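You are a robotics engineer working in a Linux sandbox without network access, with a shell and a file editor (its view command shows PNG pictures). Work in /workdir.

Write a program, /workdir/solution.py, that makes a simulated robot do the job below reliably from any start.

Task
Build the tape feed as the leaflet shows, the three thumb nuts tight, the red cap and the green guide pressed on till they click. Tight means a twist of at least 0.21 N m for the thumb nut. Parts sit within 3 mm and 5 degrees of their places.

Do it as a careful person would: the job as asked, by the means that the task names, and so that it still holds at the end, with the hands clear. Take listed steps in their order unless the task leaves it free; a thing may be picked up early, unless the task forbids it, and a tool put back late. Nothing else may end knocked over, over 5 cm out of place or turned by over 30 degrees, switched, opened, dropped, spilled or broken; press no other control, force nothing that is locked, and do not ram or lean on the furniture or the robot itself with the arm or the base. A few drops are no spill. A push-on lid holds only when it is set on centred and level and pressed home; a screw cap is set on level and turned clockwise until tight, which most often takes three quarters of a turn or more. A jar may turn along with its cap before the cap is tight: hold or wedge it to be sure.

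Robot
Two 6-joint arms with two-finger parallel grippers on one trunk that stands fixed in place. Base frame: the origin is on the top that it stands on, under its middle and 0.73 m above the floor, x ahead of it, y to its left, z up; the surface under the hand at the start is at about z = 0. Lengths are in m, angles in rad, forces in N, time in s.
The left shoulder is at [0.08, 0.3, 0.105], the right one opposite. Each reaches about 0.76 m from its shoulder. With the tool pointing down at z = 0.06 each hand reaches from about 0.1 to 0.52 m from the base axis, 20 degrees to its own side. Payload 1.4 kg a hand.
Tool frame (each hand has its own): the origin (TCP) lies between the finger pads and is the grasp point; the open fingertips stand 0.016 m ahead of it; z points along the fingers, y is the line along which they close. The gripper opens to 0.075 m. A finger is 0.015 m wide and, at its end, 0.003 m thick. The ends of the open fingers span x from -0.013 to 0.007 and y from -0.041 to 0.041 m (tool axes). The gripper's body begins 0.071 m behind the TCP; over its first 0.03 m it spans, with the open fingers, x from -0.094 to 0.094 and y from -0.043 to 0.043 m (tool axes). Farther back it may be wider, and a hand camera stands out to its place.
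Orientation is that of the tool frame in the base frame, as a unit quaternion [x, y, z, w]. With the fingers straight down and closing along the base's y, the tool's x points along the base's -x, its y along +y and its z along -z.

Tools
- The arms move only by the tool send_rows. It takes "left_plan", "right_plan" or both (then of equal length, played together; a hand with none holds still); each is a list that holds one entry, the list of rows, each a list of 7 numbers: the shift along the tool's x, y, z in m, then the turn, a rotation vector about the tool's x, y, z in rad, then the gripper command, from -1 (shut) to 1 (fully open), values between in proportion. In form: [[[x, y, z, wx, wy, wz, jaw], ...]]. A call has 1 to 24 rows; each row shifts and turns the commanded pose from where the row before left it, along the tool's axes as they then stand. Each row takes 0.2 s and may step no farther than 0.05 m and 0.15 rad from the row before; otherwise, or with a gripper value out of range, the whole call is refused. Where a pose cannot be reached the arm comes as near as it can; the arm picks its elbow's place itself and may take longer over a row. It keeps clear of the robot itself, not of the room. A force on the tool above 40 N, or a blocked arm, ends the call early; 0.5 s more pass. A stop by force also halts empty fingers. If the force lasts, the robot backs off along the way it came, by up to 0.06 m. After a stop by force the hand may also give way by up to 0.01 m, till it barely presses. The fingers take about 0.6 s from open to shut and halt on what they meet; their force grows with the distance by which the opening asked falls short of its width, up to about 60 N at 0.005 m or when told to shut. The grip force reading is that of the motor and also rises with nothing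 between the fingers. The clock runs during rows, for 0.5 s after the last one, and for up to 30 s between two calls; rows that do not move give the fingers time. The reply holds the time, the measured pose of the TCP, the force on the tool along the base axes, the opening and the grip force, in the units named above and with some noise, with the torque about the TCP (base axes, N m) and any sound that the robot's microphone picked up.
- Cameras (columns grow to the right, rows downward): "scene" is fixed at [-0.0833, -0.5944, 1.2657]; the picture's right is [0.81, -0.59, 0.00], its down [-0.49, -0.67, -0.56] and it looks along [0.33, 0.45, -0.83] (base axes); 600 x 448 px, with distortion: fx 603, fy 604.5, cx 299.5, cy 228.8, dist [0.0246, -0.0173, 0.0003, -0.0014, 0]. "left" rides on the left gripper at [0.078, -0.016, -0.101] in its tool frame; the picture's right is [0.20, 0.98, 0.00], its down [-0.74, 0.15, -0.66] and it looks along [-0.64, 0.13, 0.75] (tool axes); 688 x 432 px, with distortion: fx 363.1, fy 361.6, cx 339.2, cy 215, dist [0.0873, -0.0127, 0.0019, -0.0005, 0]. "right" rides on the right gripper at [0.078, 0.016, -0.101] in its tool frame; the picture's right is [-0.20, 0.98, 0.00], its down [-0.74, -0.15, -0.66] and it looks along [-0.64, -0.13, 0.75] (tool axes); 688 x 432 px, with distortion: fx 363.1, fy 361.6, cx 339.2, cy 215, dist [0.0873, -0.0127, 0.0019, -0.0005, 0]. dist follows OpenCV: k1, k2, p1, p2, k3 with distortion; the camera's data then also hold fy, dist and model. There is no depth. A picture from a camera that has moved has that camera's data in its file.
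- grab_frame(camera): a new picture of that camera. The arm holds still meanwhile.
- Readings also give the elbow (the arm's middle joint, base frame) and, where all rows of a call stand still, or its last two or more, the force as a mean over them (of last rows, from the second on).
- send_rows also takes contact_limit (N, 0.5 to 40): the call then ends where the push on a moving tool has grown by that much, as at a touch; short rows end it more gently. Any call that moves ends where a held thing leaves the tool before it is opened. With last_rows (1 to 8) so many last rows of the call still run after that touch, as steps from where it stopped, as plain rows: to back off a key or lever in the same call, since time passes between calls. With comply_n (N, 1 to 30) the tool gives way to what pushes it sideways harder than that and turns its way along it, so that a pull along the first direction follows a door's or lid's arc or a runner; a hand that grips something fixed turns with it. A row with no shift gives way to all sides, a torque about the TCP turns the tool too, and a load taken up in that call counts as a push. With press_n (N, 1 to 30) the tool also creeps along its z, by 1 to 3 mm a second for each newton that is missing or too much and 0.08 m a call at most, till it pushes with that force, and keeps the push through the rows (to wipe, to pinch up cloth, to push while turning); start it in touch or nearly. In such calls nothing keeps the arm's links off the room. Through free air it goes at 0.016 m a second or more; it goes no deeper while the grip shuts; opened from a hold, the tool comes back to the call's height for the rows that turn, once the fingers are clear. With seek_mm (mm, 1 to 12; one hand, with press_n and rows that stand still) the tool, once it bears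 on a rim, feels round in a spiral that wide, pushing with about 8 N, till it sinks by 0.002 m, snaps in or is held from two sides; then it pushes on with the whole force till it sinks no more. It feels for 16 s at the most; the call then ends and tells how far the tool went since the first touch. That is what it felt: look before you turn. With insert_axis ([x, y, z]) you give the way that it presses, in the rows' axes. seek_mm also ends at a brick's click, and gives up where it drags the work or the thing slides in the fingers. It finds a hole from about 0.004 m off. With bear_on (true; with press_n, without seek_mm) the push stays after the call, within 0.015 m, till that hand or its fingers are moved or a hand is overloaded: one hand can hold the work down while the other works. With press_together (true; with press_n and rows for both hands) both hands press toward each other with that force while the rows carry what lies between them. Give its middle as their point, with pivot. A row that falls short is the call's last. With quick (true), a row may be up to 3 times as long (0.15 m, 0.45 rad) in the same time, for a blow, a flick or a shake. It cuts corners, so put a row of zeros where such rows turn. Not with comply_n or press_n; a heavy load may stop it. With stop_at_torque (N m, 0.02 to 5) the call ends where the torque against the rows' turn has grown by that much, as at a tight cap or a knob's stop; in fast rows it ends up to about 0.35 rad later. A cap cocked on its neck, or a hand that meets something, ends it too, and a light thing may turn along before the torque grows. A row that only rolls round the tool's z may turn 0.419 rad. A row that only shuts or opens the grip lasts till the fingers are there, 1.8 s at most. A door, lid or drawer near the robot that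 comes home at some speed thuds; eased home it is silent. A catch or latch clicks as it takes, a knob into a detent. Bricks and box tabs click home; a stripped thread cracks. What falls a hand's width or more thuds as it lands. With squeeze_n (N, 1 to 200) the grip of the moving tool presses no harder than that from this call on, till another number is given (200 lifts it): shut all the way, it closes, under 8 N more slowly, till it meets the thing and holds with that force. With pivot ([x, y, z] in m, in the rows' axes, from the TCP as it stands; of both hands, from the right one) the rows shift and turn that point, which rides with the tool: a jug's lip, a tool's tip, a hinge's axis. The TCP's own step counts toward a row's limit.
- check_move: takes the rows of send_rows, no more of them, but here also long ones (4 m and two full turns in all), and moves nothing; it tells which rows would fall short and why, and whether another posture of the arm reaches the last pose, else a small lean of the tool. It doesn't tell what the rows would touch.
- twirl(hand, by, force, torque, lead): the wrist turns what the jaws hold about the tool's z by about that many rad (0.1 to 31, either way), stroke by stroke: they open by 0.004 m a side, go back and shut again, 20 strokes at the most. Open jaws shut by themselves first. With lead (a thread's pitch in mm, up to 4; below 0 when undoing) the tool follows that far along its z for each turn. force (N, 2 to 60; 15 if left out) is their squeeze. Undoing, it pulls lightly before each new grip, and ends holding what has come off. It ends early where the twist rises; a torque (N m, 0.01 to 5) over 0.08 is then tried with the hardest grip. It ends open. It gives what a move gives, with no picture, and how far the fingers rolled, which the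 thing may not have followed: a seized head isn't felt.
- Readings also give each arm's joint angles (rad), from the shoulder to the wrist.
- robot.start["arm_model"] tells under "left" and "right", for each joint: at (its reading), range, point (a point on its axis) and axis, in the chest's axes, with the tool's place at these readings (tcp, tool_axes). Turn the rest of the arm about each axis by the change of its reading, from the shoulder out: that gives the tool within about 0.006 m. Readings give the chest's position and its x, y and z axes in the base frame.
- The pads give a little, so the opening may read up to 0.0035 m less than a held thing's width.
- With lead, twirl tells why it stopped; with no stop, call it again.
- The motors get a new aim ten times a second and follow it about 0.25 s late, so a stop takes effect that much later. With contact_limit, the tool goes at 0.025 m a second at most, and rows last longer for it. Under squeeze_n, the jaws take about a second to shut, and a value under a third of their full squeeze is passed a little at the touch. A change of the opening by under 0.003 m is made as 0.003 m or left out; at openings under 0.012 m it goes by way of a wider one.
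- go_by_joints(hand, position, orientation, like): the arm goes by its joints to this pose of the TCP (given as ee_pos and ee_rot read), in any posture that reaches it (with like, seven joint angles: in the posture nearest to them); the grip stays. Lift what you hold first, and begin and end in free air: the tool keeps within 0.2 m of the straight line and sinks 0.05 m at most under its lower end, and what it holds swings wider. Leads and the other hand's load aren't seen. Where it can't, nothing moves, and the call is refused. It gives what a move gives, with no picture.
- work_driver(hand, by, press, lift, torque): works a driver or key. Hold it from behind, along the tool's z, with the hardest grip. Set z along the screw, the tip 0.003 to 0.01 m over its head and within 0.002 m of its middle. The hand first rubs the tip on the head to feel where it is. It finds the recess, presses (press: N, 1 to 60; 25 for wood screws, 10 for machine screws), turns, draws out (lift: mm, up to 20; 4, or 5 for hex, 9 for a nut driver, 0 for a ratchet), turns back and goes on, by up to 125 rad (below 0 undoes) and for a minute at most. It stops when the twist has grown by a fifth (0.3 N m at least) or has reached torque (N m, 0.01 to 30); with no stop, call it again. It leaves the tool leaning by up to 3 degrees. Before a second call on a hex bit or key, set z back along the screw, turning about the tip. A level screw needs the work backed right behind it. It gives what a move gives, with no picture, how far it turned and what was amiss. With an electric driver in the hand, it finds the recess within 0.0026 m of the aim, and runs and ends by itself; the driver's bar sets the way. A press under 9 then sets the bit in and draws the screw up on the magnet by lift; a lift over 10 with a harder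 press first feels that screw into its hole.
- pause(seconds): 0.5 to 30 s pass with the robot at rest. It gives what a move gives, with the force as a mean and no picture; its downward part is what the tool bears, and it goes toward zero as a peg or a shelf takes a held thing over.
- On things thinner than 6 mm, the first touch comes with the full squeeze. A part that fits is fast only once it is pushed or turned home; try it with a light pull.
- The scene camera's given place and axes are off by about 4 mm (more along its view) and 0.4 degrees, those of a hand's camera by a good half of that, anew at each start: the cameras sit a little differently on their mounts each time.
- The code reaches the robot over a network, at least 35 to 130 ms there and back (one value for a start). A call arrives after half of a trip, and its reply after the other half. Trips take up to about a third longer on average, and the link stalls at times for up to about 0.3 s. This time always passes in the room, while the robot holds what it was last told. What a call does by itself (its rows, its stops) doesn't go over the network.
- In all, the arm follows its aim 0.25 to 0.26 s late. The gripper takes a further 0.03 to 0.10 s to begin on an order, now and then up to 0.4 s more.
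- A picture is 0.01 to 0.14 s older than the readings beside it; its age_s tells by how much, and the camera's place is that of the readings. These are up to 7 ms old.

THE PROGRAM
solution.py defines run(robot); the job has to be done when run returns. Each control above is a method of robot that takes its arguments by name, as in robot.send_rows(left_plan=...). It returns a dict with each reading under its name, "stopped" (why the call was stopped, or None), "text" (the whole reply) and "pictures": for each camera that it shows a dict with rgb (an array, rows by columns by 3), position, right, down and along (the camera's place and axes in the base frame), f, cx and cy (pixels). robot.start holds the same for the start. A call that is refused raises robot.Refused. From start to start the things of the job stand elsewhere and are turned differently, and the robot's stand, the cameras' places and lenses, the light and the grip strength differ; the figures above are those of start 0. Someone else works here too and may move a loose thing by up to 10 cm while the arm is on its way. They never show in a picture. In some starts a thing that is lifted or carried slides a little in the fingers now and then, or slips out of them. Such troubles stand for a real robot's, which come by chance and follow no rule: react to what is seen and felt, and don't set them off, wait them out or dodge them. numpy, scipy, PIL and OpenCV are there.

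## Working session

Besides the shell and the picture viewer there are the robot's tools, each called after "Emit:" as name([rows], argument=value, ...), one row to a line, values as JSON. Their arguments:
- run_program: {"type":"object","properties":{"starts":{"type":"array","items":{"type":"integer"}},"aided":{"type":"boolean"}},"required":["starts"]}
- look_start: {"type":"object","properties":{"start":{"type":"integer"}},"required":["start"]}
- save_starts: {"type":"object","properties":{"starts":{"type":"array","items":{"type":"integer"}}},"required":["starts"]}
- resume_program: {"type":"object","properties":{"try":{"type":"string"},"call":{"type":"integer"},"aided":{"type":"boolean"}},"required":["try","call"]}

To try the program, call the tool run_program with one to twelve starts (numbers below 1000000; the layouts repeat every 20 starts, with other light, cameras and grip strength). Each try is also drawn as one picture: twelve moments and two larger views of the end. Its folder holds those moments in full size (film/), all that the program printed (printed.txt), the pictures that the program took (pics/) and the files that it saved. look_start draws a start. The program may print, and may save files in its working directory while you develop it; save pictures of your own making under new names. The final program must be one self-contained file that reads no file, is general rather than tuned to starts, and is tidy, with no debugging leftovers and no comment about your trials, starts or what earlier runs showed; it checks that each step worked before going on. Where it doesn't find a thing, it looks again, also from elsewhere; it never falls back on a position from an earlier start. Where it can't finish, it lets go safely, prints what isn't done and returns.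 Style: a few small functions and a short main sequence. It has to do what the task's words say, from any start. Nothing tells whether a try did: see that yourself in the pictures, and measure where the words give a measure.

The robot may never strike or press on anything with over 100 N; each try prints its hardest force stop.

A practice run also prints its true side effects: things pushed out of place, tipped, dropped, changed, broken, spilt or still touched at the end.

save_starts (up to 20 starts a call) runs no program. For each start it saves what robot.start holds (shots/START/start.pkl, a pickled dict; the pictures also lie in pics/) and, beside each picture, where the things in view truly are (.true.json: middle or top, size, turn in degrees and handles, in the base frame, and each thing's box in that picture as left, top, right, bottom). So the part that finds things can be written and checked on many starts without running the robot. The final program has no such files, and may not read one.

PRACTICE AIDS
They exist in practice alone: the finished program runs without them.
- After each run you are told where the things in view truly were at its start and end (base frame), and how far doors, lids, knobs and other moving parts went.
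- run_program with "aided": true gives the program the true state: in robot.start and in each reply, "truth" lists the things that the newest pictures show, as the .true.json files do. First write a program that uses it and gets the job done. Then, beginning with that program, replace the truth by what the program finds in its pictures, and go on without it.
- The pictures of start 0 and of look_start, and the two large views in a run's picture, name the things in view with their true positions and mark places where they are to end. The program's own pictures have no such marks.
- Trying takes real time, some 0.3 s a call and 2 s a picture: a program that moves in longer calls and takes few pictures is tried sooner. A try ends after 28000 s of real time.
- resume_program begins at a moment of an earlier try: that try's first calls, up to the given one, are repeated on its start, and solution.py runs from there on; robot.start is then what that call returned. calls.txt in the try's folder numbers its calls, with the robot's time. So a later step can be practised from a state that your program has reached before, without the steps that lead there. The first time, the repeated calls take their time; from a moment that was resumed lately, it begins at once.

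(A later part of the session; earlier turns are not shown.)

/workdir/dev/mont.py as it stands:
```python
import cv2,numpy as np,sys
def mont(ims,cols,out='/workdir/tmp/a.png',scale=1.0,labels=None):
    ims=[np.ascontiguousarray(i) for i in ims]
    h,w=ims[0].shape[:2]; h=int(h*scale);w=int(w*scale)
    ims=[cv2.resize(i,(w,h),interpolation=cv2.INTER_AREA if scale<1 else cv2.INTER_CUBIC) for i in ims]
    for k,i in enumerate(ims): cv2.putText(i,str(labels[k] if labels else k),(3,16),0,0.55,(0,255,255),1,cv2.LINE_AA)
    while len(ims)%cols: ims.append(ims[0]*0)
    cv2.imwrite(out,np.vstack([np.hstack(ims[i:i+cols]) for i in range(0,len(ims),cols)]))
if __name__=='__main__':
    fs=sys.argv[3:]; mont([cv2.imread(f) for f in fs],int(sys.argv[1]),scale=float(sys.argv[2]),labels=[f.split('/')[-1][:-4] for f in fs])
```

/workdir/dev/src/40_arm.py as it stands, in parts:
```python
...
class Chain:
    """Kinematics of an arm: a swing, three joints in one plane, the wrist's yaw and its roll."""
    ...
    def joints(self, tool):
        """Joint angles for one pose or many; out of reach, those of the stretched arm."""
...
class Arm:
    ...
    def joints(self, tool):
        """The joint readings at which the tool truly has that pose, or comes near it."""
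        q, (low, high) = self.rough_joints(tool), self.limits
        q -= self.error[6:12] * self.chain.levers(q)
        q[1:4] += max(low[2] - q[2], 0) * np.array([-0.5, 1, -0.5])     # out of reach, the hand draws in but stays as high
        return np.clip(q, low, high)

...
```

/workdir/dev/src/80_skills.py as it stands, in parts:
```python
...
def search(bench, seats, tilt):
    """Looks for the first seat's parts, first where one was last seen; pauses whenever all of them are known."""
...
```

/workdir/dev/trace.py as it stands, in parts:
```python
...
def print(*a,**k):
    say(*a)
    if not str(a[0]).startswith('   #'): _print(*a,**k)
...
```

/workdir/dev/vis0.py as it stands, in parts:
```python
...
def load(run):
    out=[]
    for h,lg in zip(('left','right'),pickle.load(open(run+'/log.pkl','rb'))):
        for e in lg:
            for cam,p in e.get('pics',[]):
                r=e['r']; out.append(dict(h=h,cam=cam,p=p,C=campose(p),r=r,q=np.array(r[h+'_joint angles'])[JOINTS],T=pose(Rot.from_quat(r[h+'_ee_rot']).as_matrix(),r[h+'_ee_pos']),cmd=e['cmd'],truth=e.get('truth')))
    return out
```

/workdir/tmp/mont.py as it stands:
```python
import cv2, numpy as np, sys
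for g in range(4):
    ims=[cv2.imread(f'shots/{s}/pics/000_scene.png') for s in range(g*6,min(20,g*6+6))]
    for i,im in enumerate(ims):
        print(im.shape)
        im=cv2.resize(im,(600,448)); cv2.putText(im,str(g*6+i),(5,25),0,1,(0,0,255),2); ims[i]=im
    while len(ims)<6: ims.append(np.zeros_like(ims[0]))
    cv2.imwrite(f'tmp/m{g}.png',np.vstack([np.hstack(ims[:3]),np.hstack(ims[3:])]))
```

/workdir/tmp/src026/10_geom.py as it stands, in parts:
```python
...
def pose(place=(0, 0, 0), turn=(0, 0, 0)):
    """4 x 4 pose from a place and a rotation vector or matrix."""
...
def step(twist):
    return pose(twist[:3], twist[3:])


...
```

View /workdir/tmp/a.png

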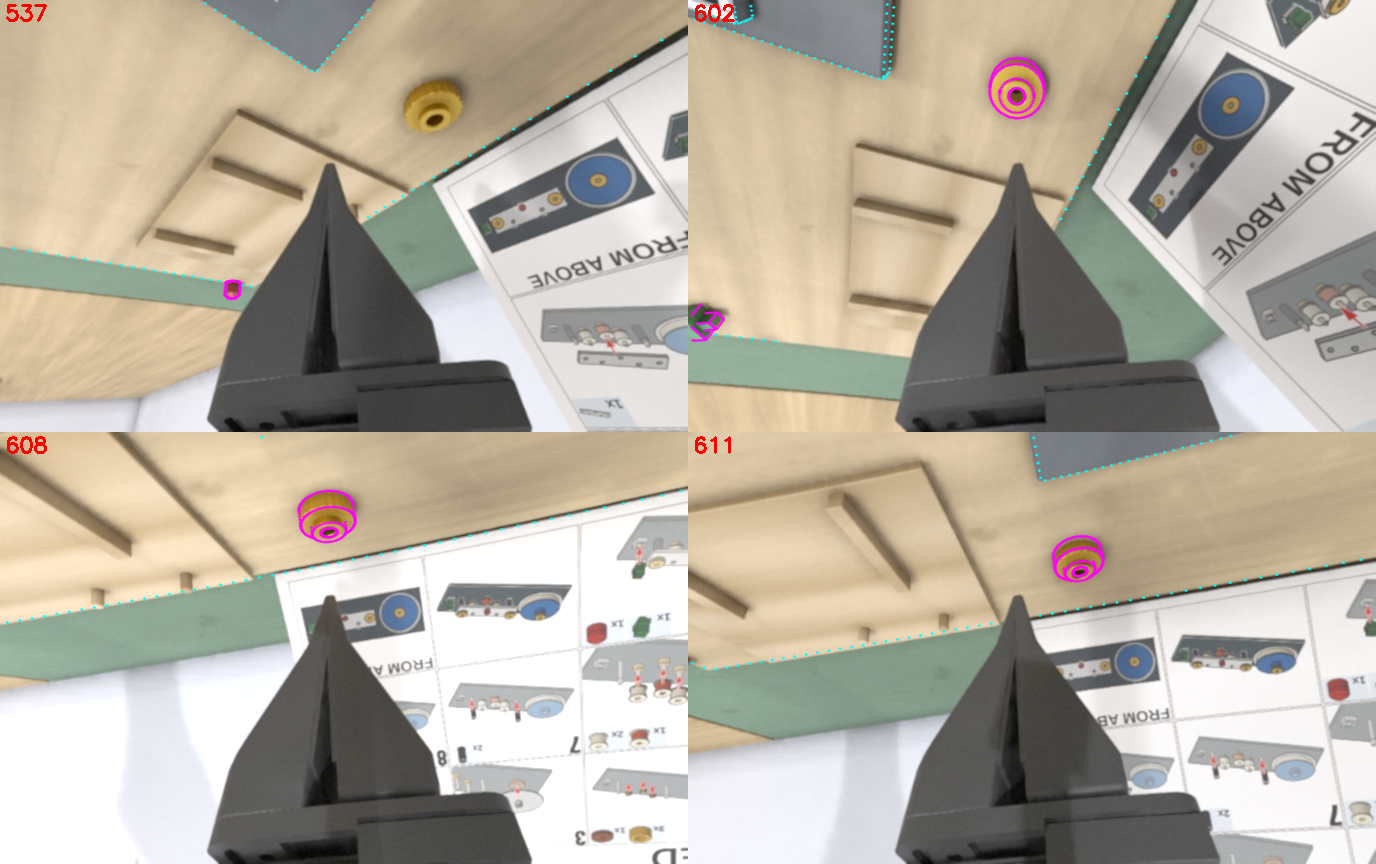

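```bash
cd /workdir/dev; export OMP_NUM_THREADS=1 OPENBLAS_NUM_THREADS=1; python3 - <<'E'
import pickle,numpy as np
np.set_printoptions(precision=4,suppress=True,linewidth=200)
start,log=pickle.load(open('../runs/028_start105/rec.pkl','rb'))
for i in range(447,454):
    n,k,r=log[i-1]
    print(i,n,{a:b for a,b in k.items() if 'plan' not in a}, r.get('left_joint angles'), r.get('left_ee_pos'), r.get('t'))
    if 'left_plan' in k and i>=450:
        print(np.array(k['left_plan'][0])[:,:6]*1000)
    if i>=450: print(r['text'][:900])
E
grep -c "left the tool" ../runs/02[5-8]*/log.txt | grep -v ":0"; ls -d ../runs/02[5-8]* | wc -l; grep -B6 "^Trying anew.*left the tool" ../runs/02[5-8]*/log.txt | grep -E "cost|Trying|gripped" | cut -c1-170
```

```text
447 grab_frame {'camera': 'left'} None None None
448 send_rows {} [0.806, 0.911, 0.0, 0.728, 1.382, 1.574, -1.51] [0.4404, -0.0327, 0.0712] 948.0
449 send_rows {} [0.81, 0.906, 0.0, 0.737, 1.382, 1.576, -1.508] [0.4384, -0.0321, 0.0717] 950.4
450 send_rows {} [0.81, 0.895, 0.0, 0.883, 1.272, 1.576, -1.508] [0.4352, -0.0291, 0.0386] 952.2
[[ 0.0352 -1.0647  6.3427 -3.8786 -0.517  -0.3122]
 [-0.0175 -1.177   9.6578  2.0139  0.114   0.0062]
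 [-0.0165 -1.1918  9.6702  2.0531  0.1169  0.0064]
 [ 0.      0.      0.      0.      0.      0.    ]
 [ 0.      0.      0.      0.      0.      0.    ]
 [ 0.004   0.2946  0.2666  1.4389  0.0964  0.0168]]
t: 952.2
left_ee_pos: [0.4352, -0.0291, 0.0386]
left_ee_rot: [0.915, 0.4, 0.018, 0.041]
left_wrist_force: [0.0, -1.0, 0.5]
left_torque: [0.01, 0.03, 0.0]
left_width: 0.0448
left_grip_force: 0.0
left_joint angles: [0.81, 0.895, 0.0, 0.883, 1.272, 1.576, -1.508]
left_elbow: [0.216, 0.136, 0.2699]
right_ee_pos: [0.2786, -0.5575, 0.1845]
right_ee_rot: [0.935, 0.252, 0.248, 0.022]
right_wrist_force: [-0.6, -0.6, -0.2]
right_torque: [0.02, -0.02, 0.0]
right_width: 0.0
right_grip_force: 44.5
right_joint angles: [-1.222, 0.124, 0.0, 1.621, 1.3, 1.077, 1.417]
right_elbow: [0.0781, -0.3491, 0.3669]
left joints allow a turn about the tool's z of: [0.524, -0.698]
chest position: [0.0001, -0.0, 0.105]
chest axes: [[1.0, 0.0, 0.0], [0.0, 1.0, 0.0], [0.0, 0.0, 1.0]]
451 send_rows {} [0.81, 0.894, 0.0, 0.864, 1.271, 1.576, -1.508] [0.4388, -0.0325, 0.0449] 953.5
[[-0.0919  2.7503  3.6464 -1.7424 -0.0875 -0.0164]
 [ 0.      0.      0.      0.      0.      0.    ]
 [ 0.      0.      0.      0.      0.      0.    ]
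 [ 0.0062  0.2478  0.3875  1.6684  0.1103  0.0175]]
t: 953.5
left_ee_pos: [0.4388, -0.0325, 0.0449]
left_ee_rot: [0.915, 0.401, 0.022, 0.052]
left_wrist_force: [-3.3, 2.4, -0.5]
left_torque: [0.02, 0.0, 0.01]
left_width: 0.0448
left_grip_force: 0.0
left_joint angles: [0.81, 0.894, 0.0, 0.864, 1.271, 1.576, -1.508]
left_elbow: [0.216, 0.1369, 0.27]
right_ee_pos: [0.2786, -0.5575, 0.1845]
right_ee_rot: [0.935, 0.252, 0.248, 0.022]
right_wrist_force: [-0.7, -0.2, 0.0]
right_torque: [-0.02, 0.04, 0.01]
right_width: 0.0
right_grip_force: 44.6
right_joint angles: [-1.222, 0.124, 0.0, 1.621, 1.3, 1.077, 1.417]
right_elbow: [0.0781, -0.3491, 0.3669]
left joints allow a turn about the tool's z of: [0.524, -0.524]
chest position: [0.0001, -0.0, 0.105]
chest axes: [[1.0, 0.0, 0.0], [0.0, 1.0, 0.0], [0.0, 0.0, 1.0]]
452 send_rows {'squeeze_n': 55} [0.81, 0.902, 0.0, 0.846, 1.285, 1.576, -1.508] [0.4386, -0.0325, 0.0453] 954.7
[[0. 0. 0. 0. 0. 0.]
 [0. 0. 0. 0. 0. 0.]]
t: 954.7
left_ee_pos: [0.4386, -0.0325, 0.0453]
left_ee_rot: [0.915, 0.401, 0.021, 0.05]
left_wrist_force: [-1.4, 1.9, -0.5]
left_mean force: [-1.98, 2.2, -0.33]
left_torque: [0.0, 0.01, 0.02]
left_width: 0.0269
left_grip_force: 57.8
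left_joint angles: [0.81, 0.902, 0.0, 0.846, 1.285, 1.576, -1.508]
left_elbow: [0.2169, 0.1361, 0.269]
right_ee_pos: [0.2786, -0.5575, 0.1845]
right_ee_rot: [0.935, 0.252, 0.248, 0.022]
right_wrist_force: [-0.9, 0.4, 0.4]
right_mean force: [0.11, -0.29, -0.03]
right_torque: [-0.04, 0.02, 0.02]
right_width: 0.0
right_grip_force: 44.7
right_joint angles: [-1.222, 0.124, 0.0, 1.621, 1.3, 1.077, 1.417]
right_elbow: [0.0781, -0.3491, 0.3669]
left joints allow a turn about the tool's z of: [0.524, -0.524]
chest position: [0.0001, -0.0, 0.105]
chest axes: [[1.0, 0.0, 0.0], [0.0, 1.0, 0.0], [0.0, 0.0, 1.0]]
453 send_rows {} [0.808, 0.932, 0.0, 0.668, 1.372, 1.576, -1.508] [0.4493, -0.0423, 0.078] 955.8
[[ -0.0581  -0.2408 -13.1171   4.3182   1.9544  -1.5395]
 [  0.0549   0.7768  -8.8301   2.3531   0.1655   0.0128]
 [ -0.3748   7.4333  -9.2973 -25.9435  -1.6731  -0.1503]
 [  0.       0.       0.       0.       0.       0.    ]
 [  0.       0.       0.       0.       0.       0.    ]
 [ -0.0201   0.273   -2.5042  -6.0093  -0.3952  -0.0425]]
t: 955.8
left_ee_pos: [0.4493, -0.0423, 0.078]
left_ee_rot: [0.913, 0.4, 0.032, 0.079]
left_wrist_force: [0.6, 0.0, -0.2]
left_torque: [-0.09, -0.08, 0.01]
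left_width: 0.0
left_grip_force: 38.6
left_joint angles: [0.808, 0.932, 0.0, 0.668, 1.372, 1.576, -1.508]
left_elbow: [0.2199, 0.132, 0.2621]
right_ee_pos: [0.2786, -0.5575, 0.1845]
right_ee_rot: [0.935, 0.252, 0.248, 0.022]
right_wrist_force: [0.3, 0.0, 0.7]
right_torque: [0.01, 0.01, 0.01]
right_width: 0.0
right_grip_force: 44.1
right_joint angles: [-1.222, 0.124, 0.0, 1.621, 1.3, 1.077, 1.417]
right_elbow: [0.0781, -0.3491, 0.3669]
left joints allow a turn about the tool's z of: [0.524, -0.175]
chest position: [0.0001, -0.0, 0.105]
chest axes: [[1.0, 0.0, 0.0], [0.0, 1.0, 0.0], [0.0, 0.0, 1.0]]
stopped in row 4 (left hand): the held thing left the tool; the commanded pose is now the measured one
../runs/026_start60/log.txt:4
../runs/026_start72/log.txt:6
../runs/026_start76/log.txt:2
../runs/026_start79/log.txt:1
../runs/027_start89/log.txt:4
../runs/027_start90/log.txt:7
../runs/027_start92/log.txt:5
../runs/027_start94/log.txt:2
../runs/027_start97/log.txt:2
../runs/028_start105/log.txt:4
32
../runs/026_start60/log.txt-#123 t253 wall344 platter cost 0.1 left at [-15. 270.] yaw 90 lean 0 lift 0.0 op 32 sl 0.55 | at [  0. 108.] yaw 90 lean 0 lift 0.0 op 23 sl 0
../runs/026_start60/log.txt-  #129 gripped: w 15.0 hold-nominal [ 0.   0.4 -0.2]
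../runs/026_start60/log.txt:Trying anew: stopped in row 6 (left hand): the held thing left the tool; the commanded pose is now the measured one.
../runs/026_start60/log.txt-#584 t1211 wall1642 thumb nut cost 3.5 left at [162. -41.] yaw -135 lean 7 lift 0.0 op 45 sl 0.24 | at [-130.  -20.] yaw -105 lean 7 lift 0.0 
../runs/026_start60/log.txt-  #591 gripped: w 26.9 hold-nominal [ 0.1  0.1 -3. ]
../runs/026_start60/log.txt:Trying anew: stopped in row 5 (left hand): the held thing left the tool; the commanded pose is now the measured one.
../runs/026_start72/log.txt-#373 t779 wall1122 thumb nut cost 0.5 left at [ 105. -125.] yaw -150 lean 0 lift 0.0 op 45 sl 0.27 | at [ 0. 22.] yaw -45 lean 0 lift 0.0 op 3
../runs/026_start72/log.txt-  #379 gripped: w 27.4 hold-nominal [-0.6 -0.3  0. ]
../runs/026_start72/log.txt:Trying anew: stopped in row 6 (left hand): the held thing left the tool; the commanded pose is now the measured one.
../runs/026_start72/log.txt-#400 t832 wall1188 thumb nut cost 0.2 left at [ 104. -124.] yaw 61 lean 0 lift 0.0 op 45 sl 0.28 | at [ 0. 22.] yaw 60 lean 0 lift 0.0 op 36 s
../runs/026_start72/log.txt-  #407 gripped: w 27.1 hold-nominal [-0.3 -0.6 -3.3]
../runs/026_start72/log.txt:Trying anew: stopped in row 5 (left hand): the held thing left the tool; the commanded pose is now the measured one.
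../runs/026_start76/log.txt-#510 t1204 wall1789 green guide cost 2.3 right at [ -50. -220.] yaw 150 lean 38 lift 0.0 op 42 sl 0.54 | at [   0. -152.] yaw 90 lean 52 lift 
../runs/026_start76/log.txt-  #516 gripped: w 24.6 hold-nominal [-0.  -1.1 -0.1]
../runs/026_start76/log.txt:Trying anew: stopped in row 4 (right hand): the held thing left the tool; the commanded pose is now the measured one.
../runs/027_start89/log.txt-#236 t448 wall445 guide roller cost 3.1 right at [-115. -428.] yaw -9 lean 30 lift 0.0 op 46 sl 0.19 | at [ 11. -83.] yaw 90 lean 60 lift 0.0 
../runs/027_start89/log.txt-  #242 gripped: w 28.8 hold-nominal [-0.  -0.8 -0.8]
../runs/027_start89/log.txt:Trying anew: stopped in row 6 (right hand): the held thing left the tool; the commanded pose is now the measured one.
../runs/027_start89/log.txt-#251 t475 wall468 guide roller cost 2.4 right at [   8. -441.] yaw -133 lean 45 lift 0.7 op 46 sl 0.53 | at [ 11. -83.] yaw 60 lean 45 lift 0.
../runs/027_start89/log.txt-  #257 gripped: w 28.5 hold-nominal [ 0.  -0.3  0.3]
../runs/027_start89/log.txt:Trying anew: stopped in row 5 (right hand): the held thing left the tool; the commanded pose is now the measured one.
../runs/027_start90/log.txt-#446 t924 wall1247 thumb nut cost 0.4 left at [ -70. -200.] yaw 45 lean 0 lift 0.0 op 45 sl 0.33 | at [ 0. 22.] yaw 75 lean 0 lift 0.0 op 36 s
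../runs/027_start90/log.txt-  #455 gripped: w 27.6 hold-nominal [ 0.1  0.1 -0.1]
../runs/027_start90/log.txt:Trying anew: stopped in row 6 (left hand): the held thing left the tool; the commanded pose is now the measured one.
../runs/027_start90/log.txt-  #475 gripped: w 27.6 hold-nominal [-0.1 -0.2 -2.5]
../runs/027_start90/log.txt:Trying anew: stopped in row 5 (left hand): the held thing left the tool; the commanded pose is now the measured one.
../runs/027_start90/log.txt-#580 t1259 wall1866 thumb nut cost 0.7 right at [-130.  -20.] yaw -30 lean 0 lift 0.0 op 45 sl 0.32 | at [   0. -118.] yaw -60 lean 0 lift 0.0
../runs/027_start90/log.txt-  #591 gripped: w 27.3 hold-nominal [-0.6  0.4 -2.4]
../runs/027_start90/log.txt:Trying anew: stopped in row 5 (right hand): the held thing left the tool; the commanded pose is now the measured one.
../runs/027_start92/log.txt-  #129 gripped: w 14.0 hold-nominal [0.5 0.3 0.4]
../runs/027_start92/log.txt:Trying anew: stopped in row 4 (left hand): the held thing left the tool; the commanded pose is now the measured one.
../runs/027_start92/log.txt-#310 t575 wall604 bridge cost 0.3 right at [  83. -316.] yaw 90 lean 8 lift 0.0 op 60 sl 0.52 | at [  0. -48.] yaw 90 lean 8 lift 0.0 op 51 sl
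../runs/027_start92/log.txt-  #316 gripped: w 43.7 hold-nominal [ 0.   0.7 -0.4]
../runs/027_start92/log.txt:Trying anew: stopped in row 6 (right hand): the held thing left the tool; the commanded pose is now the measured one.
../runs/028_start105/log.txt-#444 t934 wall1167 thumb nut cost 0.5 left at [ 160. -104.] yaw -135 lean 0 lift 0.0 op 45 sl 0.18 | at [ 0. 22.] yaw -90 lean 0 lift 0.0 op 
../runs/028_start105/log.txt-  #452 gripped: w 26.9 hold-nominal [ 0.1  0.1 -8.7]
../runs/028_start105/log.txt:Trying anew: stopped in row 4 (left hand): the held thing left the tool; the commanded pose is now the measured one.
../runs/028_start105/log.txt-#518 t1131 wall1437 thumb nut cost 0.4 right at [ 104. -190.] yaw -60 lean 0 lift 0.0 op 45 sl 0.47 | at [   0. -118.] yaw -45 lean 0 lift 0.
../runs/028_start105/log.txt-  #528 gripped: w 27.6 hold-nominal [ 0.1 -0.2  0.2]
../runs/028_start105/log.txt:Trying anew: stopped in row 5 (right hand): the held thing left the tool; the commanded pose is now the measured one.
```

```bash
cd /workdir/dev; export OMP_NUM_THREADS=1 OPENBLAS_NUM_THREADS=1; cat t47.py; python3 t47.py 027; python3 t47.py 028; for r in 027 028; do grep -h "gripped" ../runs/${r}_*/log.txt | sed 's/.*\[//; s/\]//' | python3 -c "
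import sys,numpy as np
a=np.array([[float(x) for x in l.split()] for l in sys.stdin]); print(len(a),a.mean(0).round(2),a.std(0).round(2),np.sort(a[:,2])[:8],np.sort(a[:,2])[-8:])"; done
```

```text
# grip error statistics and observed joint friction
from lib import *
import re
for run in sorted(sum((glob.glob('/workdir/runs/'+p+'*') for p in sys.argv[1:]),[])):
    side=None; E={'left':[],'right':[]}
    for l in open(run+'/log.txt'):
        if l.startswith('#'): side='left' if ' left at' in l else 'right'; lift=0
        m=re.search(r'close: .* lift ([\d.]+)',l)
        if m: lift=float(m[1])
        m=re.search(r'hold-nominal \[(.*?)\]',l)
        if m: E[side].append(np.array(m[1].split(),float)-(0,0,lift))
    start,log=pickle.load(open(run+'/rec.pkl','rb')); out=''
    for h in E:
        ch=Chain(start['arm_model'][h],start['chest position']); cmd=None; R=[]
        for nm,k,r in log:
            if isinstance(r,str) or nm=='grab_frame': continue
            if nm=='go_by_joints' and k['hand']==h: cmd=pose(k['position'],Rotation.from_quat(k['orientation']).as_matrix()); fresh=True
            elif h+'_plan' in k and cmd is not None:
                qs=[ch.joints(cmd)]
                for row in k[h+'_plan'][0]: cmd=cmd@step(np.array(row[:6])); qs.append(ch.joints(cmd))
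                q=ch.joints(pose(r[h+'_ee_pos'],Rotation.from_quat(r[h+'_ee_rot']).as_matrix()))
                if fresh and len(qs)<25 and len(qs)>5 and not r['stopped']:
                    d=qs[-1]-qs[-4]; R.append(np.where(np.abs(d)>.02,(qs[-1]-q)*np.sign(d),np.nan))
                fresh=len(qs)==25
        z=np.array(E[h]).reshape(-1,3)[:,2]
        out+=' | %s z %+.1f sd %.1f min %+.1f lag %s'%(h[0],z.mean(),z.std(),z.min(),np.round(np.nanmedian(R,0)*1000,1))
    print(run[-11:],out)
027_start80  | l z -0.3 sd 1.0 min -2.6 lag [-0.6  8.4  5.2  4.   nan  nan] | r z -0.7 sd 1.6 min -4.4 lag [-3.7  7.5  6.8  7.3  nan  nan]
027_start85  | l z -0.5 sd 1.4 min -4.3 lag [11.7 20.   5.1  4.8  nan  nan] | r z +0.0 sd 1.3 min -1.5 lag [-3.9  3.8  9.7  6.3  nan  nan]
027_start87  | l z -0.6 sd 2.3 min -5.3 lag [ 1.4 11.8  3.1  3.3  nan  nan] | r z -0.4 sd 0.8 min -1.8 lag [ 3.3  3.9 -4.2 -0.3  nan  nan]
027_start89  | l z -1.2 sd 1.6 min -4.5 lag [0.3 6.9 2.7 2.  nan nan] | r z +0.7 sd 1.5 min -0.8 lag [-11.    7.7   3.5  -0.3   nan   nan]
027_start90  | l z -1.3 sd 1.9 min -3.4 lag [ 0.9 16.7  7.8  5.3  nan  nan] | r z -0.6 sd 1.9 min -3.6 lag [2.9 7.  7.9 4.  nan nan]
027_start92  | l z +0.1 sd 1.3 min -2.8 lag [1.4 6.5 6.9 4.6 nan nan] | r z -0.2 sd 1.1 min -2.4 lag [-5.9  8.5  5.8  3.4  nan  nan]
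027_start94  | l z -0.5 sd 2.0 min -4.5 lag [-10.   14.2  10.2   6.4   nan   nan] | r z -1.8 sd 3.6 min -9.0 lag [-1.7  6.6 11.3  9.7  nan  nan]
027_start97  | l z -0.1 sd 2.8 min -4.1 lag [ 4.9 15.9  6.7  6.4  nan  nan] | r z -0.2 sd 1.8 min -4.6 lag [3.3 4.9 5.  4.  nan nan]
28_start103  | l z -0.4 sd 1.2 min -3.4 lag [ 1.7 -2.5  4.7  3.8  nan  nan] | r z -0.7 sd 0.8 min -1.3 lag [-5.2  5.8  9.5  7.6  nan  nan]
28_start105  | l z -1.6 sd 2.6 min -8.7 lag [ 1.7 10.1  5.2  4.2  nan  nan] | r z +0.8 sd 1.0 min -0.1 lag [0.7 8.8 8.  7.6 nan nan]
28_start107  | l z -0.3 sd 1.4 min -2.9 lag [1.1 nan 3.3 1.5 nan nan] | r z -1.0 sd 2.7 min -7.5 lag [1.3 6.8 2.7 2.8 nan nan]
28_start108  | l z +0.1 sd 1.0 min -1.5 lag [5.6 nan 5.5 6.1 nan nan] | r z -0.0 sd 0.8 min -1.4 lag [-1.5  4.7  5.3  4.2  nan  nan]
28_start109  | l z -0.9 sd 2.1 min -6.2 lag [4.9 7.4 3.1 3.2 nan nan] | r z -0.9 sd 0.9 min -2.5 lag [-3.7  3.5  5.5  2.   nan  nan]
28_start110  | l z -1.1 sd 2.9 min -7.5 lag [-13.    6.5   8.    5.    nan   nan] | r z +0.3 sd 0.8 min -0.9 lag [10.3  2.9  7.6  3.2  nan  nan]
28_start114  | l z -0.8 sd 2.0 min -5.5 lag [-0.6 11.4  2.5  2.5  nan  nan] | r z -3.5 sd 4.3 min -10.9 lag [-1.2  7.5  8.   6.1  nan  nan]
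28_start118  | l z -0.8 sd 1.7 min -5.5 lag [2.2 6.8 5.9 2.  nan nan] | r z -0.7 sd 2.2 min -3.7 lag [-0.5  7.4  3.1  1.   nan  nan]
157 [ 0.06 -0.2  -0.25] [0.44 1.2  1.65] [-4.5 -3.9 -3.6 -3.4 -3.2 -3.2 -3.  -2.7] [2.9 3.1 3.2 3.4 4.1 4.1 4.5 7.7]
154 [ 0.01 -0.28 -0.47] [0.45 1.22 1.83] [-8.7 -7.5 -7.5 -6.2 -5.4 -4.9 -3.9 -3.8] [1.9 1.9 2.  2.1 2.1 2.9 3.  3.2]/workdir/dev/t47.py:26: RuntimeWarning: All-NaN slice encountered
  out+=' | %s z %+.1f sd %.1f min %+.1f lag %s'%(h[0],z.mean(),z.std(),z.min(),np.round(np.nanmedian(R,0)*1000,1))
/workdir/dev/t47.py:26: RuntimeWarning: All-NaN slice encountered
  out+=' | %s z %+.1f sd %.1f min %+.1f lag %s'%(h[0],z.mean(),z.std(),z.min(),np.round(np.nanmedian(R,0)*1000,1))
```

```bash
cd /workdir; for r in runs/028_*; do echo $r $(tail -1 $r/log.txt); grep -E "Trying|tight|press" $r/log.txt | grep -v "no way" | cut -c1-230; done
```

```text
runs/028_start103 cpu 96 wall 1591
  #368 tight True [0.0, 0.05, 0.05, 0.05, 0.03, 0.04, 0.03, -0.01, -0.01, 0.02, -0.01, 0.05, 0.05, 0.06, 0.01, 0.07, 0.15, 0.34, 0.42]
  #420 tight True [0.05, 0.03, 0.04, 0.04, 0.04, 0.06, 0.01, -0.01, 0.03, 0.04, 0.04, 0.07, -0.02, 0.0, 0.02, 0.07, 0.05, 0.38, 0.61]
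  #469 tight True [0.03, 0.03, 0.04, 0.04, 0.03, 0.07, 0.02, 0.0, -0.01, 0.02, -0.04, 0.03, -0.02, 0.04, 0.02, 0.04, 0.31, 0.48]
  #507 press (28, 12) {} None [-0.3 -0.9 -5.1] F [-2.3, -1.5, -1.9]
  #528 press (28, 12) {} None [-1.5 -0.6 -1.3] F [0.2, 0.8, 0.3]
runs/028_start105 cpu 284 wall 1788
Trying anew: the green guide does not lie as expected.
  #440 tight True [0.04, 0.05, 0.04, 0.0, 0.0, 0.07, 0.03, 0.03, 0.03, 0.02, 0.0, 0.0, 0.0, 0.07, 0.02, 0.04, 0.22, 0.2, 0.37, 0.37]
Trying anew: stopped in row 4 (left hand): the held thing left the tool; the commanded pose is now the measured one.
Trying anew: the thumb nut is not in the fingers.
  #514 tight True [0.02, 0.0, -0.01, 0.02, -0.01, -0.04, -0.01, 0.08, 0.05, 0.04, 0.03, 0.07, 0.04, 0.02, -0.04, 0.04, 0.05, 0.44]
Trying anew: stopped in row 5 (right hand): the held thing left the tool; the commanded pose is now the measured one.
Trying anew: the thumb nut is not in the fingers.
runs/028_start107 cpu 110 wall 2040
  #383 tight True [0.02, 0.04, 0.02, 0.02, 0.05, 0.02, 0.04, 0.01, 0.01, -0.01, 0.01, 0.07, 0.04, 0.0, 0.02, 0.04, 0.09, 0.15, 0.34, 0.37]
  #434 tight True [0.01, 0.02, 0.07, -0.02, 0.04, 0.03, 0.06, 0.01, 0.04, 0.05, 0.06, 0.02, 0.01, 0.04, 0.0, 0.03, 0.23, 0.33, 0.45]
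  #618 tight True [0.02, 0.0, 0.02, 0.04, -0.09, 0.02, 0.03, 0.04, 0.03, -0.02, 0.07, 0.05, 0.06, 0.03, 0.05, 0.05, 0.04, 0.05, -0.02, 0.01, 0.04, 0.03, -0.04, 0.02, 0.04, 0.06, 0.02, 0.01, 0.06, 0.1, 0.03, 0.02, 0.01, -0.03, 0.03
  #657 press (28, 12) {} None [ 0.1 -0.5 -4.2] F [-1.7, -0.3, 1.8]
  #679 press (28, 12) {} None [ 0.6  1.3 -4.8] F [0.3, -0.9, -0.1]
runs/028_start108 cpu 103 wall 1600
  #385 tight True [-0.01, 0.0, -0.02, 0.01, 0.01, 0.01, 0.02, 0.08, 0.02, 0.06, 0.07, 0.02, 0.02, 0.0, 0.03, 0.04, 0.08, 0.18, 0.32, 0.34, 0.43]
  #439 tight True [-0.03, 0.04, 0.03, 0.05, 0.05, 0.06, 0.04, 0.06, 0.01, 0.03, 0.05, 0.06, 0.07, 0.0, 0.05, -0.01, 0.02, 0.26, 0.34, 0.49]
  #493 tight True [0.02, 0.04, -0.04, 0.03, 0.07, 0.04, 0.05, 0.0, -0.01, 0.05, -0.01, -0.01, 0.06, -0.01, 0.02, 0.07, 0.19, 0.44]
  #532 press (28, 12) {} None [-0.9  0.4 -3.4] F [-1.7, 1.3, 1.1]
  #553 press (28, 12) {} None [-0.5 -0.4 -1. ] F [1.1, 1.0, 1.6]
runs/028_start109 cpu 149 wall 1778
Trying anew: the guide roller has slid in the fingers.
  #417 tight True [0.03, -0.01, 0.0, 0.0, 0.03, 0.05, 0.02, 0.03, 0.06, 0.09, 0.06, -0.01, 0.02, 0.04, 0.02, 0.07, 0.08, 0.14, 0.28, 0.38, 0.38]
  #483 tight True [-0.03, 0.02, 0.06, 0.06, 0.02, 0.06, -0.02, -0.01, 0.01, -0.02, 0.08, 0.0, 0.02, 0.03, 0.02, 0.01, 0.07, 0.11, 0.49]
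  #538 tight True [0.03, -0.02, -0.02, 0.03, -0.01, 0.02, 0.04, 0.02, 0.06, -0.03, 0.03, 0.04, 0.04, 0.06, 0.04, 0.01, 0.2, 0.32, 0.27, 0.35, 0.51]
  #578 press (28, 12) {} None [ 0.2 -0.7 -3.6] F [-0.6, -0.8, 2.3]
  #617 press (28, 12) {} None [-2.5 -0.7 -3.1] F [1.7, -1.7, -0.7]
runs/028_start110 cpu 129 wall 1711
  #383 tight True [-0.01, 0.0, 0.07, 0.05, 0.03, -0.01, -0.01, 0.01, -0.04, 0.03, 0.01, -0.01, -0.05, 0.0, 0.03, 0.09, 0.17, 0.26, 0.32, 0.33, 0.46]
  #459 tight True [0.0, 0.04, 0.04, 0.05, 0.04, -0.01, 0.03, 0.02, 0.06, 0.03, 0.0, 0.0, -0.01, -0.02, 0.0, -0.01, 0.26, 0.52]
  #527 tight True [0.03, 0.01, 0.05, 0.01, 0.03, 0.03, -0.04, -0.03, 0.01, 0.05, 0.02, 0.06, 0.01, 0.03, 0.04, 0.03, 0.46]
  #574 press (28, 12) {} None [ 0.4 -0.8 -2.4] F [-2.5, 0.7, 1.7]
  #602 press (28, 12) {} None [-0.8 -0.3 -3.1] F [0.3, -1.5, 1.9]
runs/028_start114 cpu 115 wall 1573
  #358 tight True [0.03, -0.01, -0.03, 0.01, 0.04, 0.05, 0.06, -0.01, 0.02, 0.0, 0.04, 0.0, -0.03, -0.01, 0.04, 0.07, 0.23, 0.27, 0.32, 0.35, 0.44]
  #407 tight True [0.07, -0.04, 0.02, -0.02, 0.02, 0.0, 0.02, 0.07, 0.01, 0.07, 0.05, 0.02, 0.03, -0.02, 0.05, 0.08, 0.08, 0.39]
  #454 tight True [0.02, 0.02, 0.02, -0.05, 0.01, 0.1, -0.03, 0.04, 0.01, 0.05, 0.0, 0.08, 0.02, 0.04, 0.05, 0.04, 0.42]
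  #480 press (28, 12) {} None [ 0.2 -0.7 -2.5] F [-2.0, 0.6, 0.1]
  #520 press (28, 12) {} None [-0.5 -1.  -2.4] F [-0.1, -0.8, -0.2]
runs/028_start118 cpu 118 wall 1785
  #380 tight True [0.02, 0.04, 0.04, 0.03, 0.01, -0.03, 0.01, 0.03, 0.04, -0.02, 0.06, 0.05, 0.01, 0.04, -0.02, 0.07, 0.12, 0.27, 0.38, 0.44]
  #430 tight True [-0.01, 0.0, 0.03, 0.04, 0.07, 0.0, -0.04, 0.02, 0.06, 0.04, 0.01, -0.03, -0.01, 0.04, 0.03, 0.05, 0.43]
  #491 tight True [0.07, 0.05, 0.02, 0.07, 0.02, 0.0, 0.14, 0.01, 0.05, -0.02, 0.02, 0.07, -0.02, -0.01, 0.06, -0.01, -0.01, 0.23, 0.34, 0.09, 0.07, 0.11, 0.12, 0.2, 0.18, 0.14, 0.17, 0.44]
  #535 press (28, 12) {} None [-0.5 -0.5 -3.7] F [-2.0, -1.5, 3.6]
  #578 press (28, 12) {} None [-0.  -0.8 -8.4] F [-0.6, -0.1, 0.0]
  #580 press (28, 24) {} None [-2.3  0.2 -2.6] F [0.2, 1.8, 0.5]
```

```bash
cd /workdir/dev; export OMP_NUM_THREADS=1 OPENBLAS_NUM_THREADS=1; cat > t49.py <<'E'
# grips that ended too high: joint commands and readings of the last calls
from lib import *
import re
np.set_printoptions(precision=1,suppress=True,linewidth=200)
for run in sorted(sum((glob.glob('/workdir/runs/'+p+'*') for p in sys.argv[1:]),[])):
    start,log=pickle.load(open(run+'/rec.pkl','rb'))
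    for l in open(run+'/log.txt'):
        if l.startswith('#'): h='left' if ' left at' in l else 'right'; lift=0; head=l[:130]
        m=re.search(r'close: .* lift ([\d.]+)',l)
        if m: lift=float(m[1])
        m=re.search(r'#(\d+) gripped.*hold-nominal \[(.*?)\]',l)
        if m:
            e=np.array(m[2].split(),float); n=int(m[1])
            if e[2]+lift<-3.5:
                print(run[-8:],head.strip(),'lift',lift,e)
                ch=Chain(start['arm_model'][h],start['chest position']); cmd=None
                for i,(nm,k,r) in enumerate(log[:n],1):
                    if isinstance(r,str) or nm=='grab_frame': continue
                    if nm=='go_by_joints' and k['hand']==h: cmd=pose(k['position'],Rotation.from_quat(k['orientation']).as_matrix())
                    elif h+'_plan' in k and cmd is not None:
                        for row in k[h+'_plan'][0]: cmd=cmd@step(np.array(row[:6]))
                        if i>n-4:
                            q=ch.joints(pose(r[h+'_ee_pos'],Rotation.from_quat(r[h+'_ee_rot']).as_matrix()))
                            print('   ',i,'cmd z %.1f z %.1f'%(cmd[2,3]*1e3,r[h+'_ee_pos'][2]*1e3),'q',(q[1:4]*1e3).round(),'cmd-q',(ch.joints(cmd)-q)*1e3,r[h+'_wrist_force'])
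E
python3 t49.py 028; grep -n -A45 "thumb nut cost" ../runs/028_start107/log.txt | grep -v align | tail -42 | cut -c1-900
```

```text
start105 #444 t934 wall1167 thumb nut cost 0.5 left at [ 160. -104.] yaw -135 lean 0 lift 0.0 op 45 sl 0.18 | at [ 0. 22.] yaw -90 lean 0 l lift 0.0 [ 0.1  0.1 -8.7]
    449 cmd z 72.3 z 71.7 q [ 904.  739. 1382.] cmd-q [ 0.6 -0.1 -3.2 12.1 -0.1  0.1] [-0.4, 1.0, -1.1]
    450 cmd z 46.2 z 38.6 q [ 896.  883. 1273.] cmd-q [ -0.3 -11.7  -7.9   2.8  -1.8  -0.5] [0.0, -1.0, 0.5]
    451 cmd z 42.5 z 44.9 q [ 894.  864. 1271.] cmd-q [ -0.   11.  -11.5   7.   -1.9  -2. ] [-3.3, 2.4, -0.5]
    452 cmd z 42.5 z 45.3 q [ 900.  850. 1283.] cmd-q [-0.1  4.8  1.9 -4.7 -1.4 -2.1] [-1.4, 1.9, -0.5]
start107 #438 t897 wall1206 thumb nut cost 1.6 right at [ 106. -154.] yaw -74 lean 0 lift 0.0 op 45 sl 0.15 | at [   0. -118.] yaw -60 lean lift 0.0 [ 0.2 -0.9 -7.5]
    446 cmd z 63.7 z 60.3 q [ 896.  797. 1502.] cmd-q [-0.1 -9.1  3.2 -1.4  2.8 -2.7] [0.8, 0.5, -1.4]
    447 cmd z 39.2 z 36.1 q [ 869.  940. 1381.] cmd-q [  2.1   0.1 -11.9   4.6   2.5  -1.7] [-3.6, -2.2, -1.2]
    448 cmd z 31.8 z 36.1 q [ 870.  938. 1361.] cmd-q [1.7 8.7 2.3 2.3 4.8 0.8] [-0.5, -0.2, 0.8]
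    449 cmd z 31.8 z 35.9 q [ 870.  940. 1363.] cmd-q [2.7 9.2 0.5 1.  3.7 0.7] [-1.8, -1.6, 1.3]
start109 #196 t361 wall407 rubber roller cost 0.6 left at [  -0. -240.] yaw -60 lean 22 lift 0.0 op 46 sl 0.61 | at [-11. -48.] yaw -90 lea lift 0.0 [-0.6  1.1 -6.2]
    200 cmd z 74.0 z 72.6 q [ 735. 1028. 1014.] cmd-q [ 0.6 -4.2  2.2 -1.9  1.3 -0.2] [-0.4, 0.4, 0.0]
    201 cmd z 48.5 z 44.8 q [ 732. 1144.  904.] cmd-q [-0.8 -2.6 -8.9  3.8  2.8 -0.4] [-0.4, 0.7, -0.3]
    202 cmd z 42.9 z 42.2 q [ 733. 1153.  890.] cmd-q [ -0.3   5.1 -10.5   1.3   0.5  -1.3] [-1.2, -0.3, -0.9]
    203 cmd z 42.9 z 45.1 q [ 732. 1145.  892.] cmd-q [-0.5  6.1 -2.1 -0.8  0.8 -0.4] [-0.7, -1.2, 0.0]
start110 #142 t262 wall318 reel cost 0.7 left at [113. 481.] yaw 75 lean 14 lift 0.0 op 40 sl 0.38 | at [  0. 108.] yaw -75 lean 23 lift 0. lift 0.0 [-0.1 -0.3 -7.5]
    150 cmd z 66.6 z 67.4 q [ 876.  781. 1347.] cmd-q [-0.5  3.8 -3.8  2.8  3.   0.5] [0.9, 0.0, 0.4]
    151 cmd z 40.0 z 36.7 q [ 868.  918. 1226.] cmd-q [ -1.6   0.4 -13.8   9.3   2.9   0.8] [-0.4, 0.2, -0.3]
    152 cmd z 35.1 z 36.8 q [ 869.  917. 1216.] cmd-q [-2.7  6.4 -5.1  4.1  4.2 -2.5] [-1.5, -0.7, -0.1]
    153 cmd z 35.1 z 38.8 q [ 871.  904. 1227.] cmd-q [-2.4  3.5  8.2 -6.1  0.2 -0.5] [-1.8, -2.7, -0.1]
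start110 #170 t316 wall381 cover cost 0.3 left at [167. 298.] yaw -90 lean 8 lift 0.0 op 42 sl 0.25 | at [  0. 108.] yaw -120 lean 7 lift 0 lift 0.0 [ 0.  -1.5 -5.4]
    175 cmd z 74.2 z 71.8 q [ 760. 1009. 1385.] cmd-q [-0.3 -5.4 -0.4 -0.5 -0.8  3.1] [0.0, 0.1, 0.3]
    176 cmd z 48.6 z 47.2 q [ 759. 1108. 1288.] cmd-q [ 0.6 -1.8 -1.9 -5.7  1.1  2.6] [-1.5, 0.3, 0.3]
    177 cmd z 39.5 z 43.1 q [ 763. 1119. 1258.] cmd-q [-1.7  8.6 -1.2 -2.  -1.8  2.5] [1.8, 0.4, -0.2]
    178 cmd z 39.5 z 43.2 q [ 765. 1115. 1263.] cmd-q [ 1.3  6.3  3.1 -6.5 -2.4  3.9] [-0.9, -1.0, 1.1]
start114 #289 t528 wall596 bridge cost 0.8 left at [  86. -315.] yaw -90 lean 23 lift 0.0 op 60 sl 0.36 | at [  0. -48.] yaw -90 lean 23 li lift 0.0 [-0.   1.  -4.9]
    293 cmd z 86.3 z 90.3 q [ 889.  694. 1183.] cmd-q [ -0.1  -1.   17.4 -11.6  -2.3  -0.1] [-0.7, 0.2, -0.1]
    294 cmd z 58.9 z 54.3 q [ 875.  861. 1051.] cmd-q [  0.6 -11.9   6.5  -9.2  -3.3  -1.4] [-2.8, 3.9, -2.0]
    295 cmd z 55.2 z 56.5 q [ 873.  858. 1040.] cmd-q [-0.1  0.3  4.7 -5.2 -3.  -0.8] [-0.1, -0.3, 0.9]
    296 cmd z 55.2 z 56.3 q [ 875.  855. 1043.] cmd-q [ 0.7 -1.3  7.3 -8.4 -0.4  1.2] [-1.3, 1.8, 0.5]
start118 #282 t528 wall618 sleeve cost 0.7 right at [ 160. -327.] yaw 27 lean 15 lift 0.0 op 32 sl 0.50 | at [   0. -118.] yaw 60 lean 15 l lift 0.0 [-0.8 -0.5 -3.6]
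    291 cmd z 90.8 z 92.6 q [ 680. 1033. 1124.] cmd-q [-0.9  0.3  6.3 -4.5 -0.6  2.5] [0.0, 0.0, 0.4]
    292 cmd z 64.4 z 60.6 q [ 682. 1156. 1012.] cmd-q [-1.6 -5.5 -4.7  0.1 -0.9  2.1] [-0.6, -1.0, -0.8]
    293 cmd z 60.6 z 60.6 q [ 683. 1156. 1001.] cmd-q [-2.6  2.4 -4.1  1.9 -2.   0.9] [-1.4, -0.4, -0.9]
    294 cmd z 60.6 z 60.8 q [ 683. 1154. 1002.] cmd-q [-2.2  2.1 -2.8  0.9 -1.8  1.3] [-1.2, -2.1, 0.3]
212-     in hand [-2.1  0.1  0.6] [-0.   2.1  0. ] sup 0.72 est-true [ 0.4  0.2 -0.3] tilt 2/1
213-     settle x3 [ 0.7  0.4 -0.4] bias [ 2.  -0.2 -6.1  0.3 -1.4 -1.1]
214-  #402 lower to 3.0 [0.4 0.7 4.4] F [-0.8, 1.3, 1.1] w 27.6
215-  #403 SPIRAL True [ 0.2  0.5 -2.7]
216-  #406 thread True
217-  #434 tight True [0.01, 0.02, 0.07, -0.02, 0.04, 0.03, 0.06, 0.01, 0.04, 0.05, 0.06, 0.02, 0.01, 0.04, 0.0, 0.03, 0.23, 0.33, 0.45]
219-  #437 seat [ 0.2 -0.1 -0.2] lean 2.1 sup 0.82 est-true [ 0.2 -0.1 -0.2] tilt 2/0
220:#438 t897 wall1206 thumb nut cost 1.6 right at [ 106. -154.] yaw -74 lean 0 lift 0.0 op 45 sl 0.15 | at [   0. -118.] yaw -60 lean 0 lift 0.0 op 36 sl 0.11  
222-  close: moved [-0.2 -2.6 -0.1] score 0.83 lift 0.0 op 45 est-true [ 0.2 -0.8 -0.7] tilt 0/0
223-     settle x1 [ 0.  -0.4 -3.7] bias [-0.1 -4.5  1.6 -0.7  1.4 -1.3]
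224-  #449 gripped: w 27.6 hold-nominal [ 0.2 -0.9 -7.5]
226-     in hand [-0.8 -0.1  0.1] [1.  0.9 0. ] sup 0.80 est-true [ 1.  -1.3 -0.8] tilt 1/3
227-     settle x3 [-1.  -0.2  2.4] bias [ 0.3 -1.6 -6.1  0.   2.9  2.5]
228-  #457 lower to 3.0 [-0.  -0.8  3.4] F [1.6, 1.6, 2.7] w 27.6
229-  #459 thread True
230-  #618 tight True [0.02, 0.0, 0.02, 0.04, -0.09, 0.02, 0.03, 0.04, 0.03, -0.02, 0.07, 0.05, 0.06, 0.03, 0.05, 0.05, 0.04, 0.05, -0.02, 0.01, 0.04, 0.03, -0.04, 0.02, 0.04, 0.06, 0.02, 0.01, 0.06, 0.1, 0.03, 0.02, 0.01, -0.03, 0.03, 0.03, -0.04, 0.04, 0.07, -0.01, 0.06, 0.04, 0.06, 0.04, 0.03, -0.01, 0.01, 0.03, 0.04, 0.01, 0.0, 0.0, 0.03, 0.0, 0.04, 0.02, 0.03, 0.06, 0.03, 0.06, 0.05, 0.06, 0.0, 0.02, 0.03, -0.06, -0.01, 0.04, 0.02, 0.06, 0.01, 0.01, 0.02, 0.02, -0.04, 0.03, 0.06, 0.26, 0.28, 0.62]
232-  #621 seat [ 0.2 -0.3  0.2] lean 2.2 sup 0.83 est-true [ 0.2 -0.3  0.2] tilt 2/0
233-#622 t1319 wall1864 green guide cost 8.1 right at [ 161. -451.] yaw -22 lean 8 lift 0.0 op 42 sl 0.35 | at [ -50. -280.] yaw -70 lean 8 lift 0.0 op 33 sl 0.26 SPARE 
235-  close: moved [-1.6  0.  -0.1] score 0.77 lift 0.0 op 42 true?
236-     settle x1 [ 0.2 -0.1  3.3] bias [-0.2  2.1  2.9 -2.5 -0.9 -2. ]
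237-  #629 gripped: w 24.8 hold-nominal [ 0.   0.5 -0.2]
239-     in hand [-2.2  0.   0.1] [0.3 1.6 0.5] sup 0.61 true?
240-     settle x1 [-0.9 -0.9  0.5] bias [-2.3  1.6 -1.1 -1.1 -2.2 -3. ]
241-  #635 lower to 0.0 [-0.   0.  -0.1] F [0.0, 0.2, 0.5] w 24.8
242-#637 t1349 wall1891 green guide cost 2.4 right at [ -50. -280.] yaw -70 lean 38 lift 0.0 op 42 sl 0.63 | at [   0. -152.] yaw 90 lean 52 lift 0.0 op 33 sl 0.77  
244-  close: moved [-0.4 -1.  -0.2] score 0.68 lift 0.3 op 42 true?
245-     settle x1 [ 0.4 -0.2 -0.2] bias [ 0.3 -0.5  1.1 -0.5  1.8  1.2]
246-  #644 gripped: w 24.8 hold-nominal [-0.  -0.8 -0. ]
248-     in hand [-0.2  0.   0.1] [ 0.3  0.7 -0.3] sup 0.45 true?
249-     settle x3 [-0.1 -0.5 -1.1] bias [-0.1  1.7 -5.3  0.7  4.2  2.3]
250-     settle x1 [ 0.   0.4 -1.5] bias [-0.9  0.3 -7.4  4.   1.9  1.9]
251-  #654 SPIRAL True [ 0.7  1.2 -6. ]
253-     in hand [-0.1 -0.2 -0. ] [1.4 0.3 0.9] sup 0.43 true?
254-   #656 send_rows {'heard': 'snap'}
255-  #657 press (28, 12) {} None [ 0.1 -0.5 -4.2] F [-1.7, -0.3, 1.8]
257-  #660 seat [0.7 0.  0.3] lean 2.9 sup 0.59 true?
258-#661 t1397 wall1953 red cap cost 2.9 right at [-131. -461.] yaw 9 lean 30 lift 0.6 op 32 sl 0.25 | at [-11. -48.] yaw 90 lean 60 lift 0.8 op 23 sl 0.83  
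260-  close: moved [ 0.2 -0.7  0.1] score 1.01 lift 0.5 op 32 true?
261-     settle x2 [-0.1 -0.3  0.4] bias [-0.5 -0.6 -2.  -3.6 -0.3  1.3]
262-  #669 gripped: w 14.8 hold-nominal [ 0.  -1.7 -0.4]
264-     in hand [-0.8 -0.  -0.9] [ 0.1 -0.6 -0.1] sup 0.29 true?
265-     settle x1 [ 0.7 -0.  -0.2] bias [-1.3 -1.   0.3  1.4 -1.1  1.7]
```

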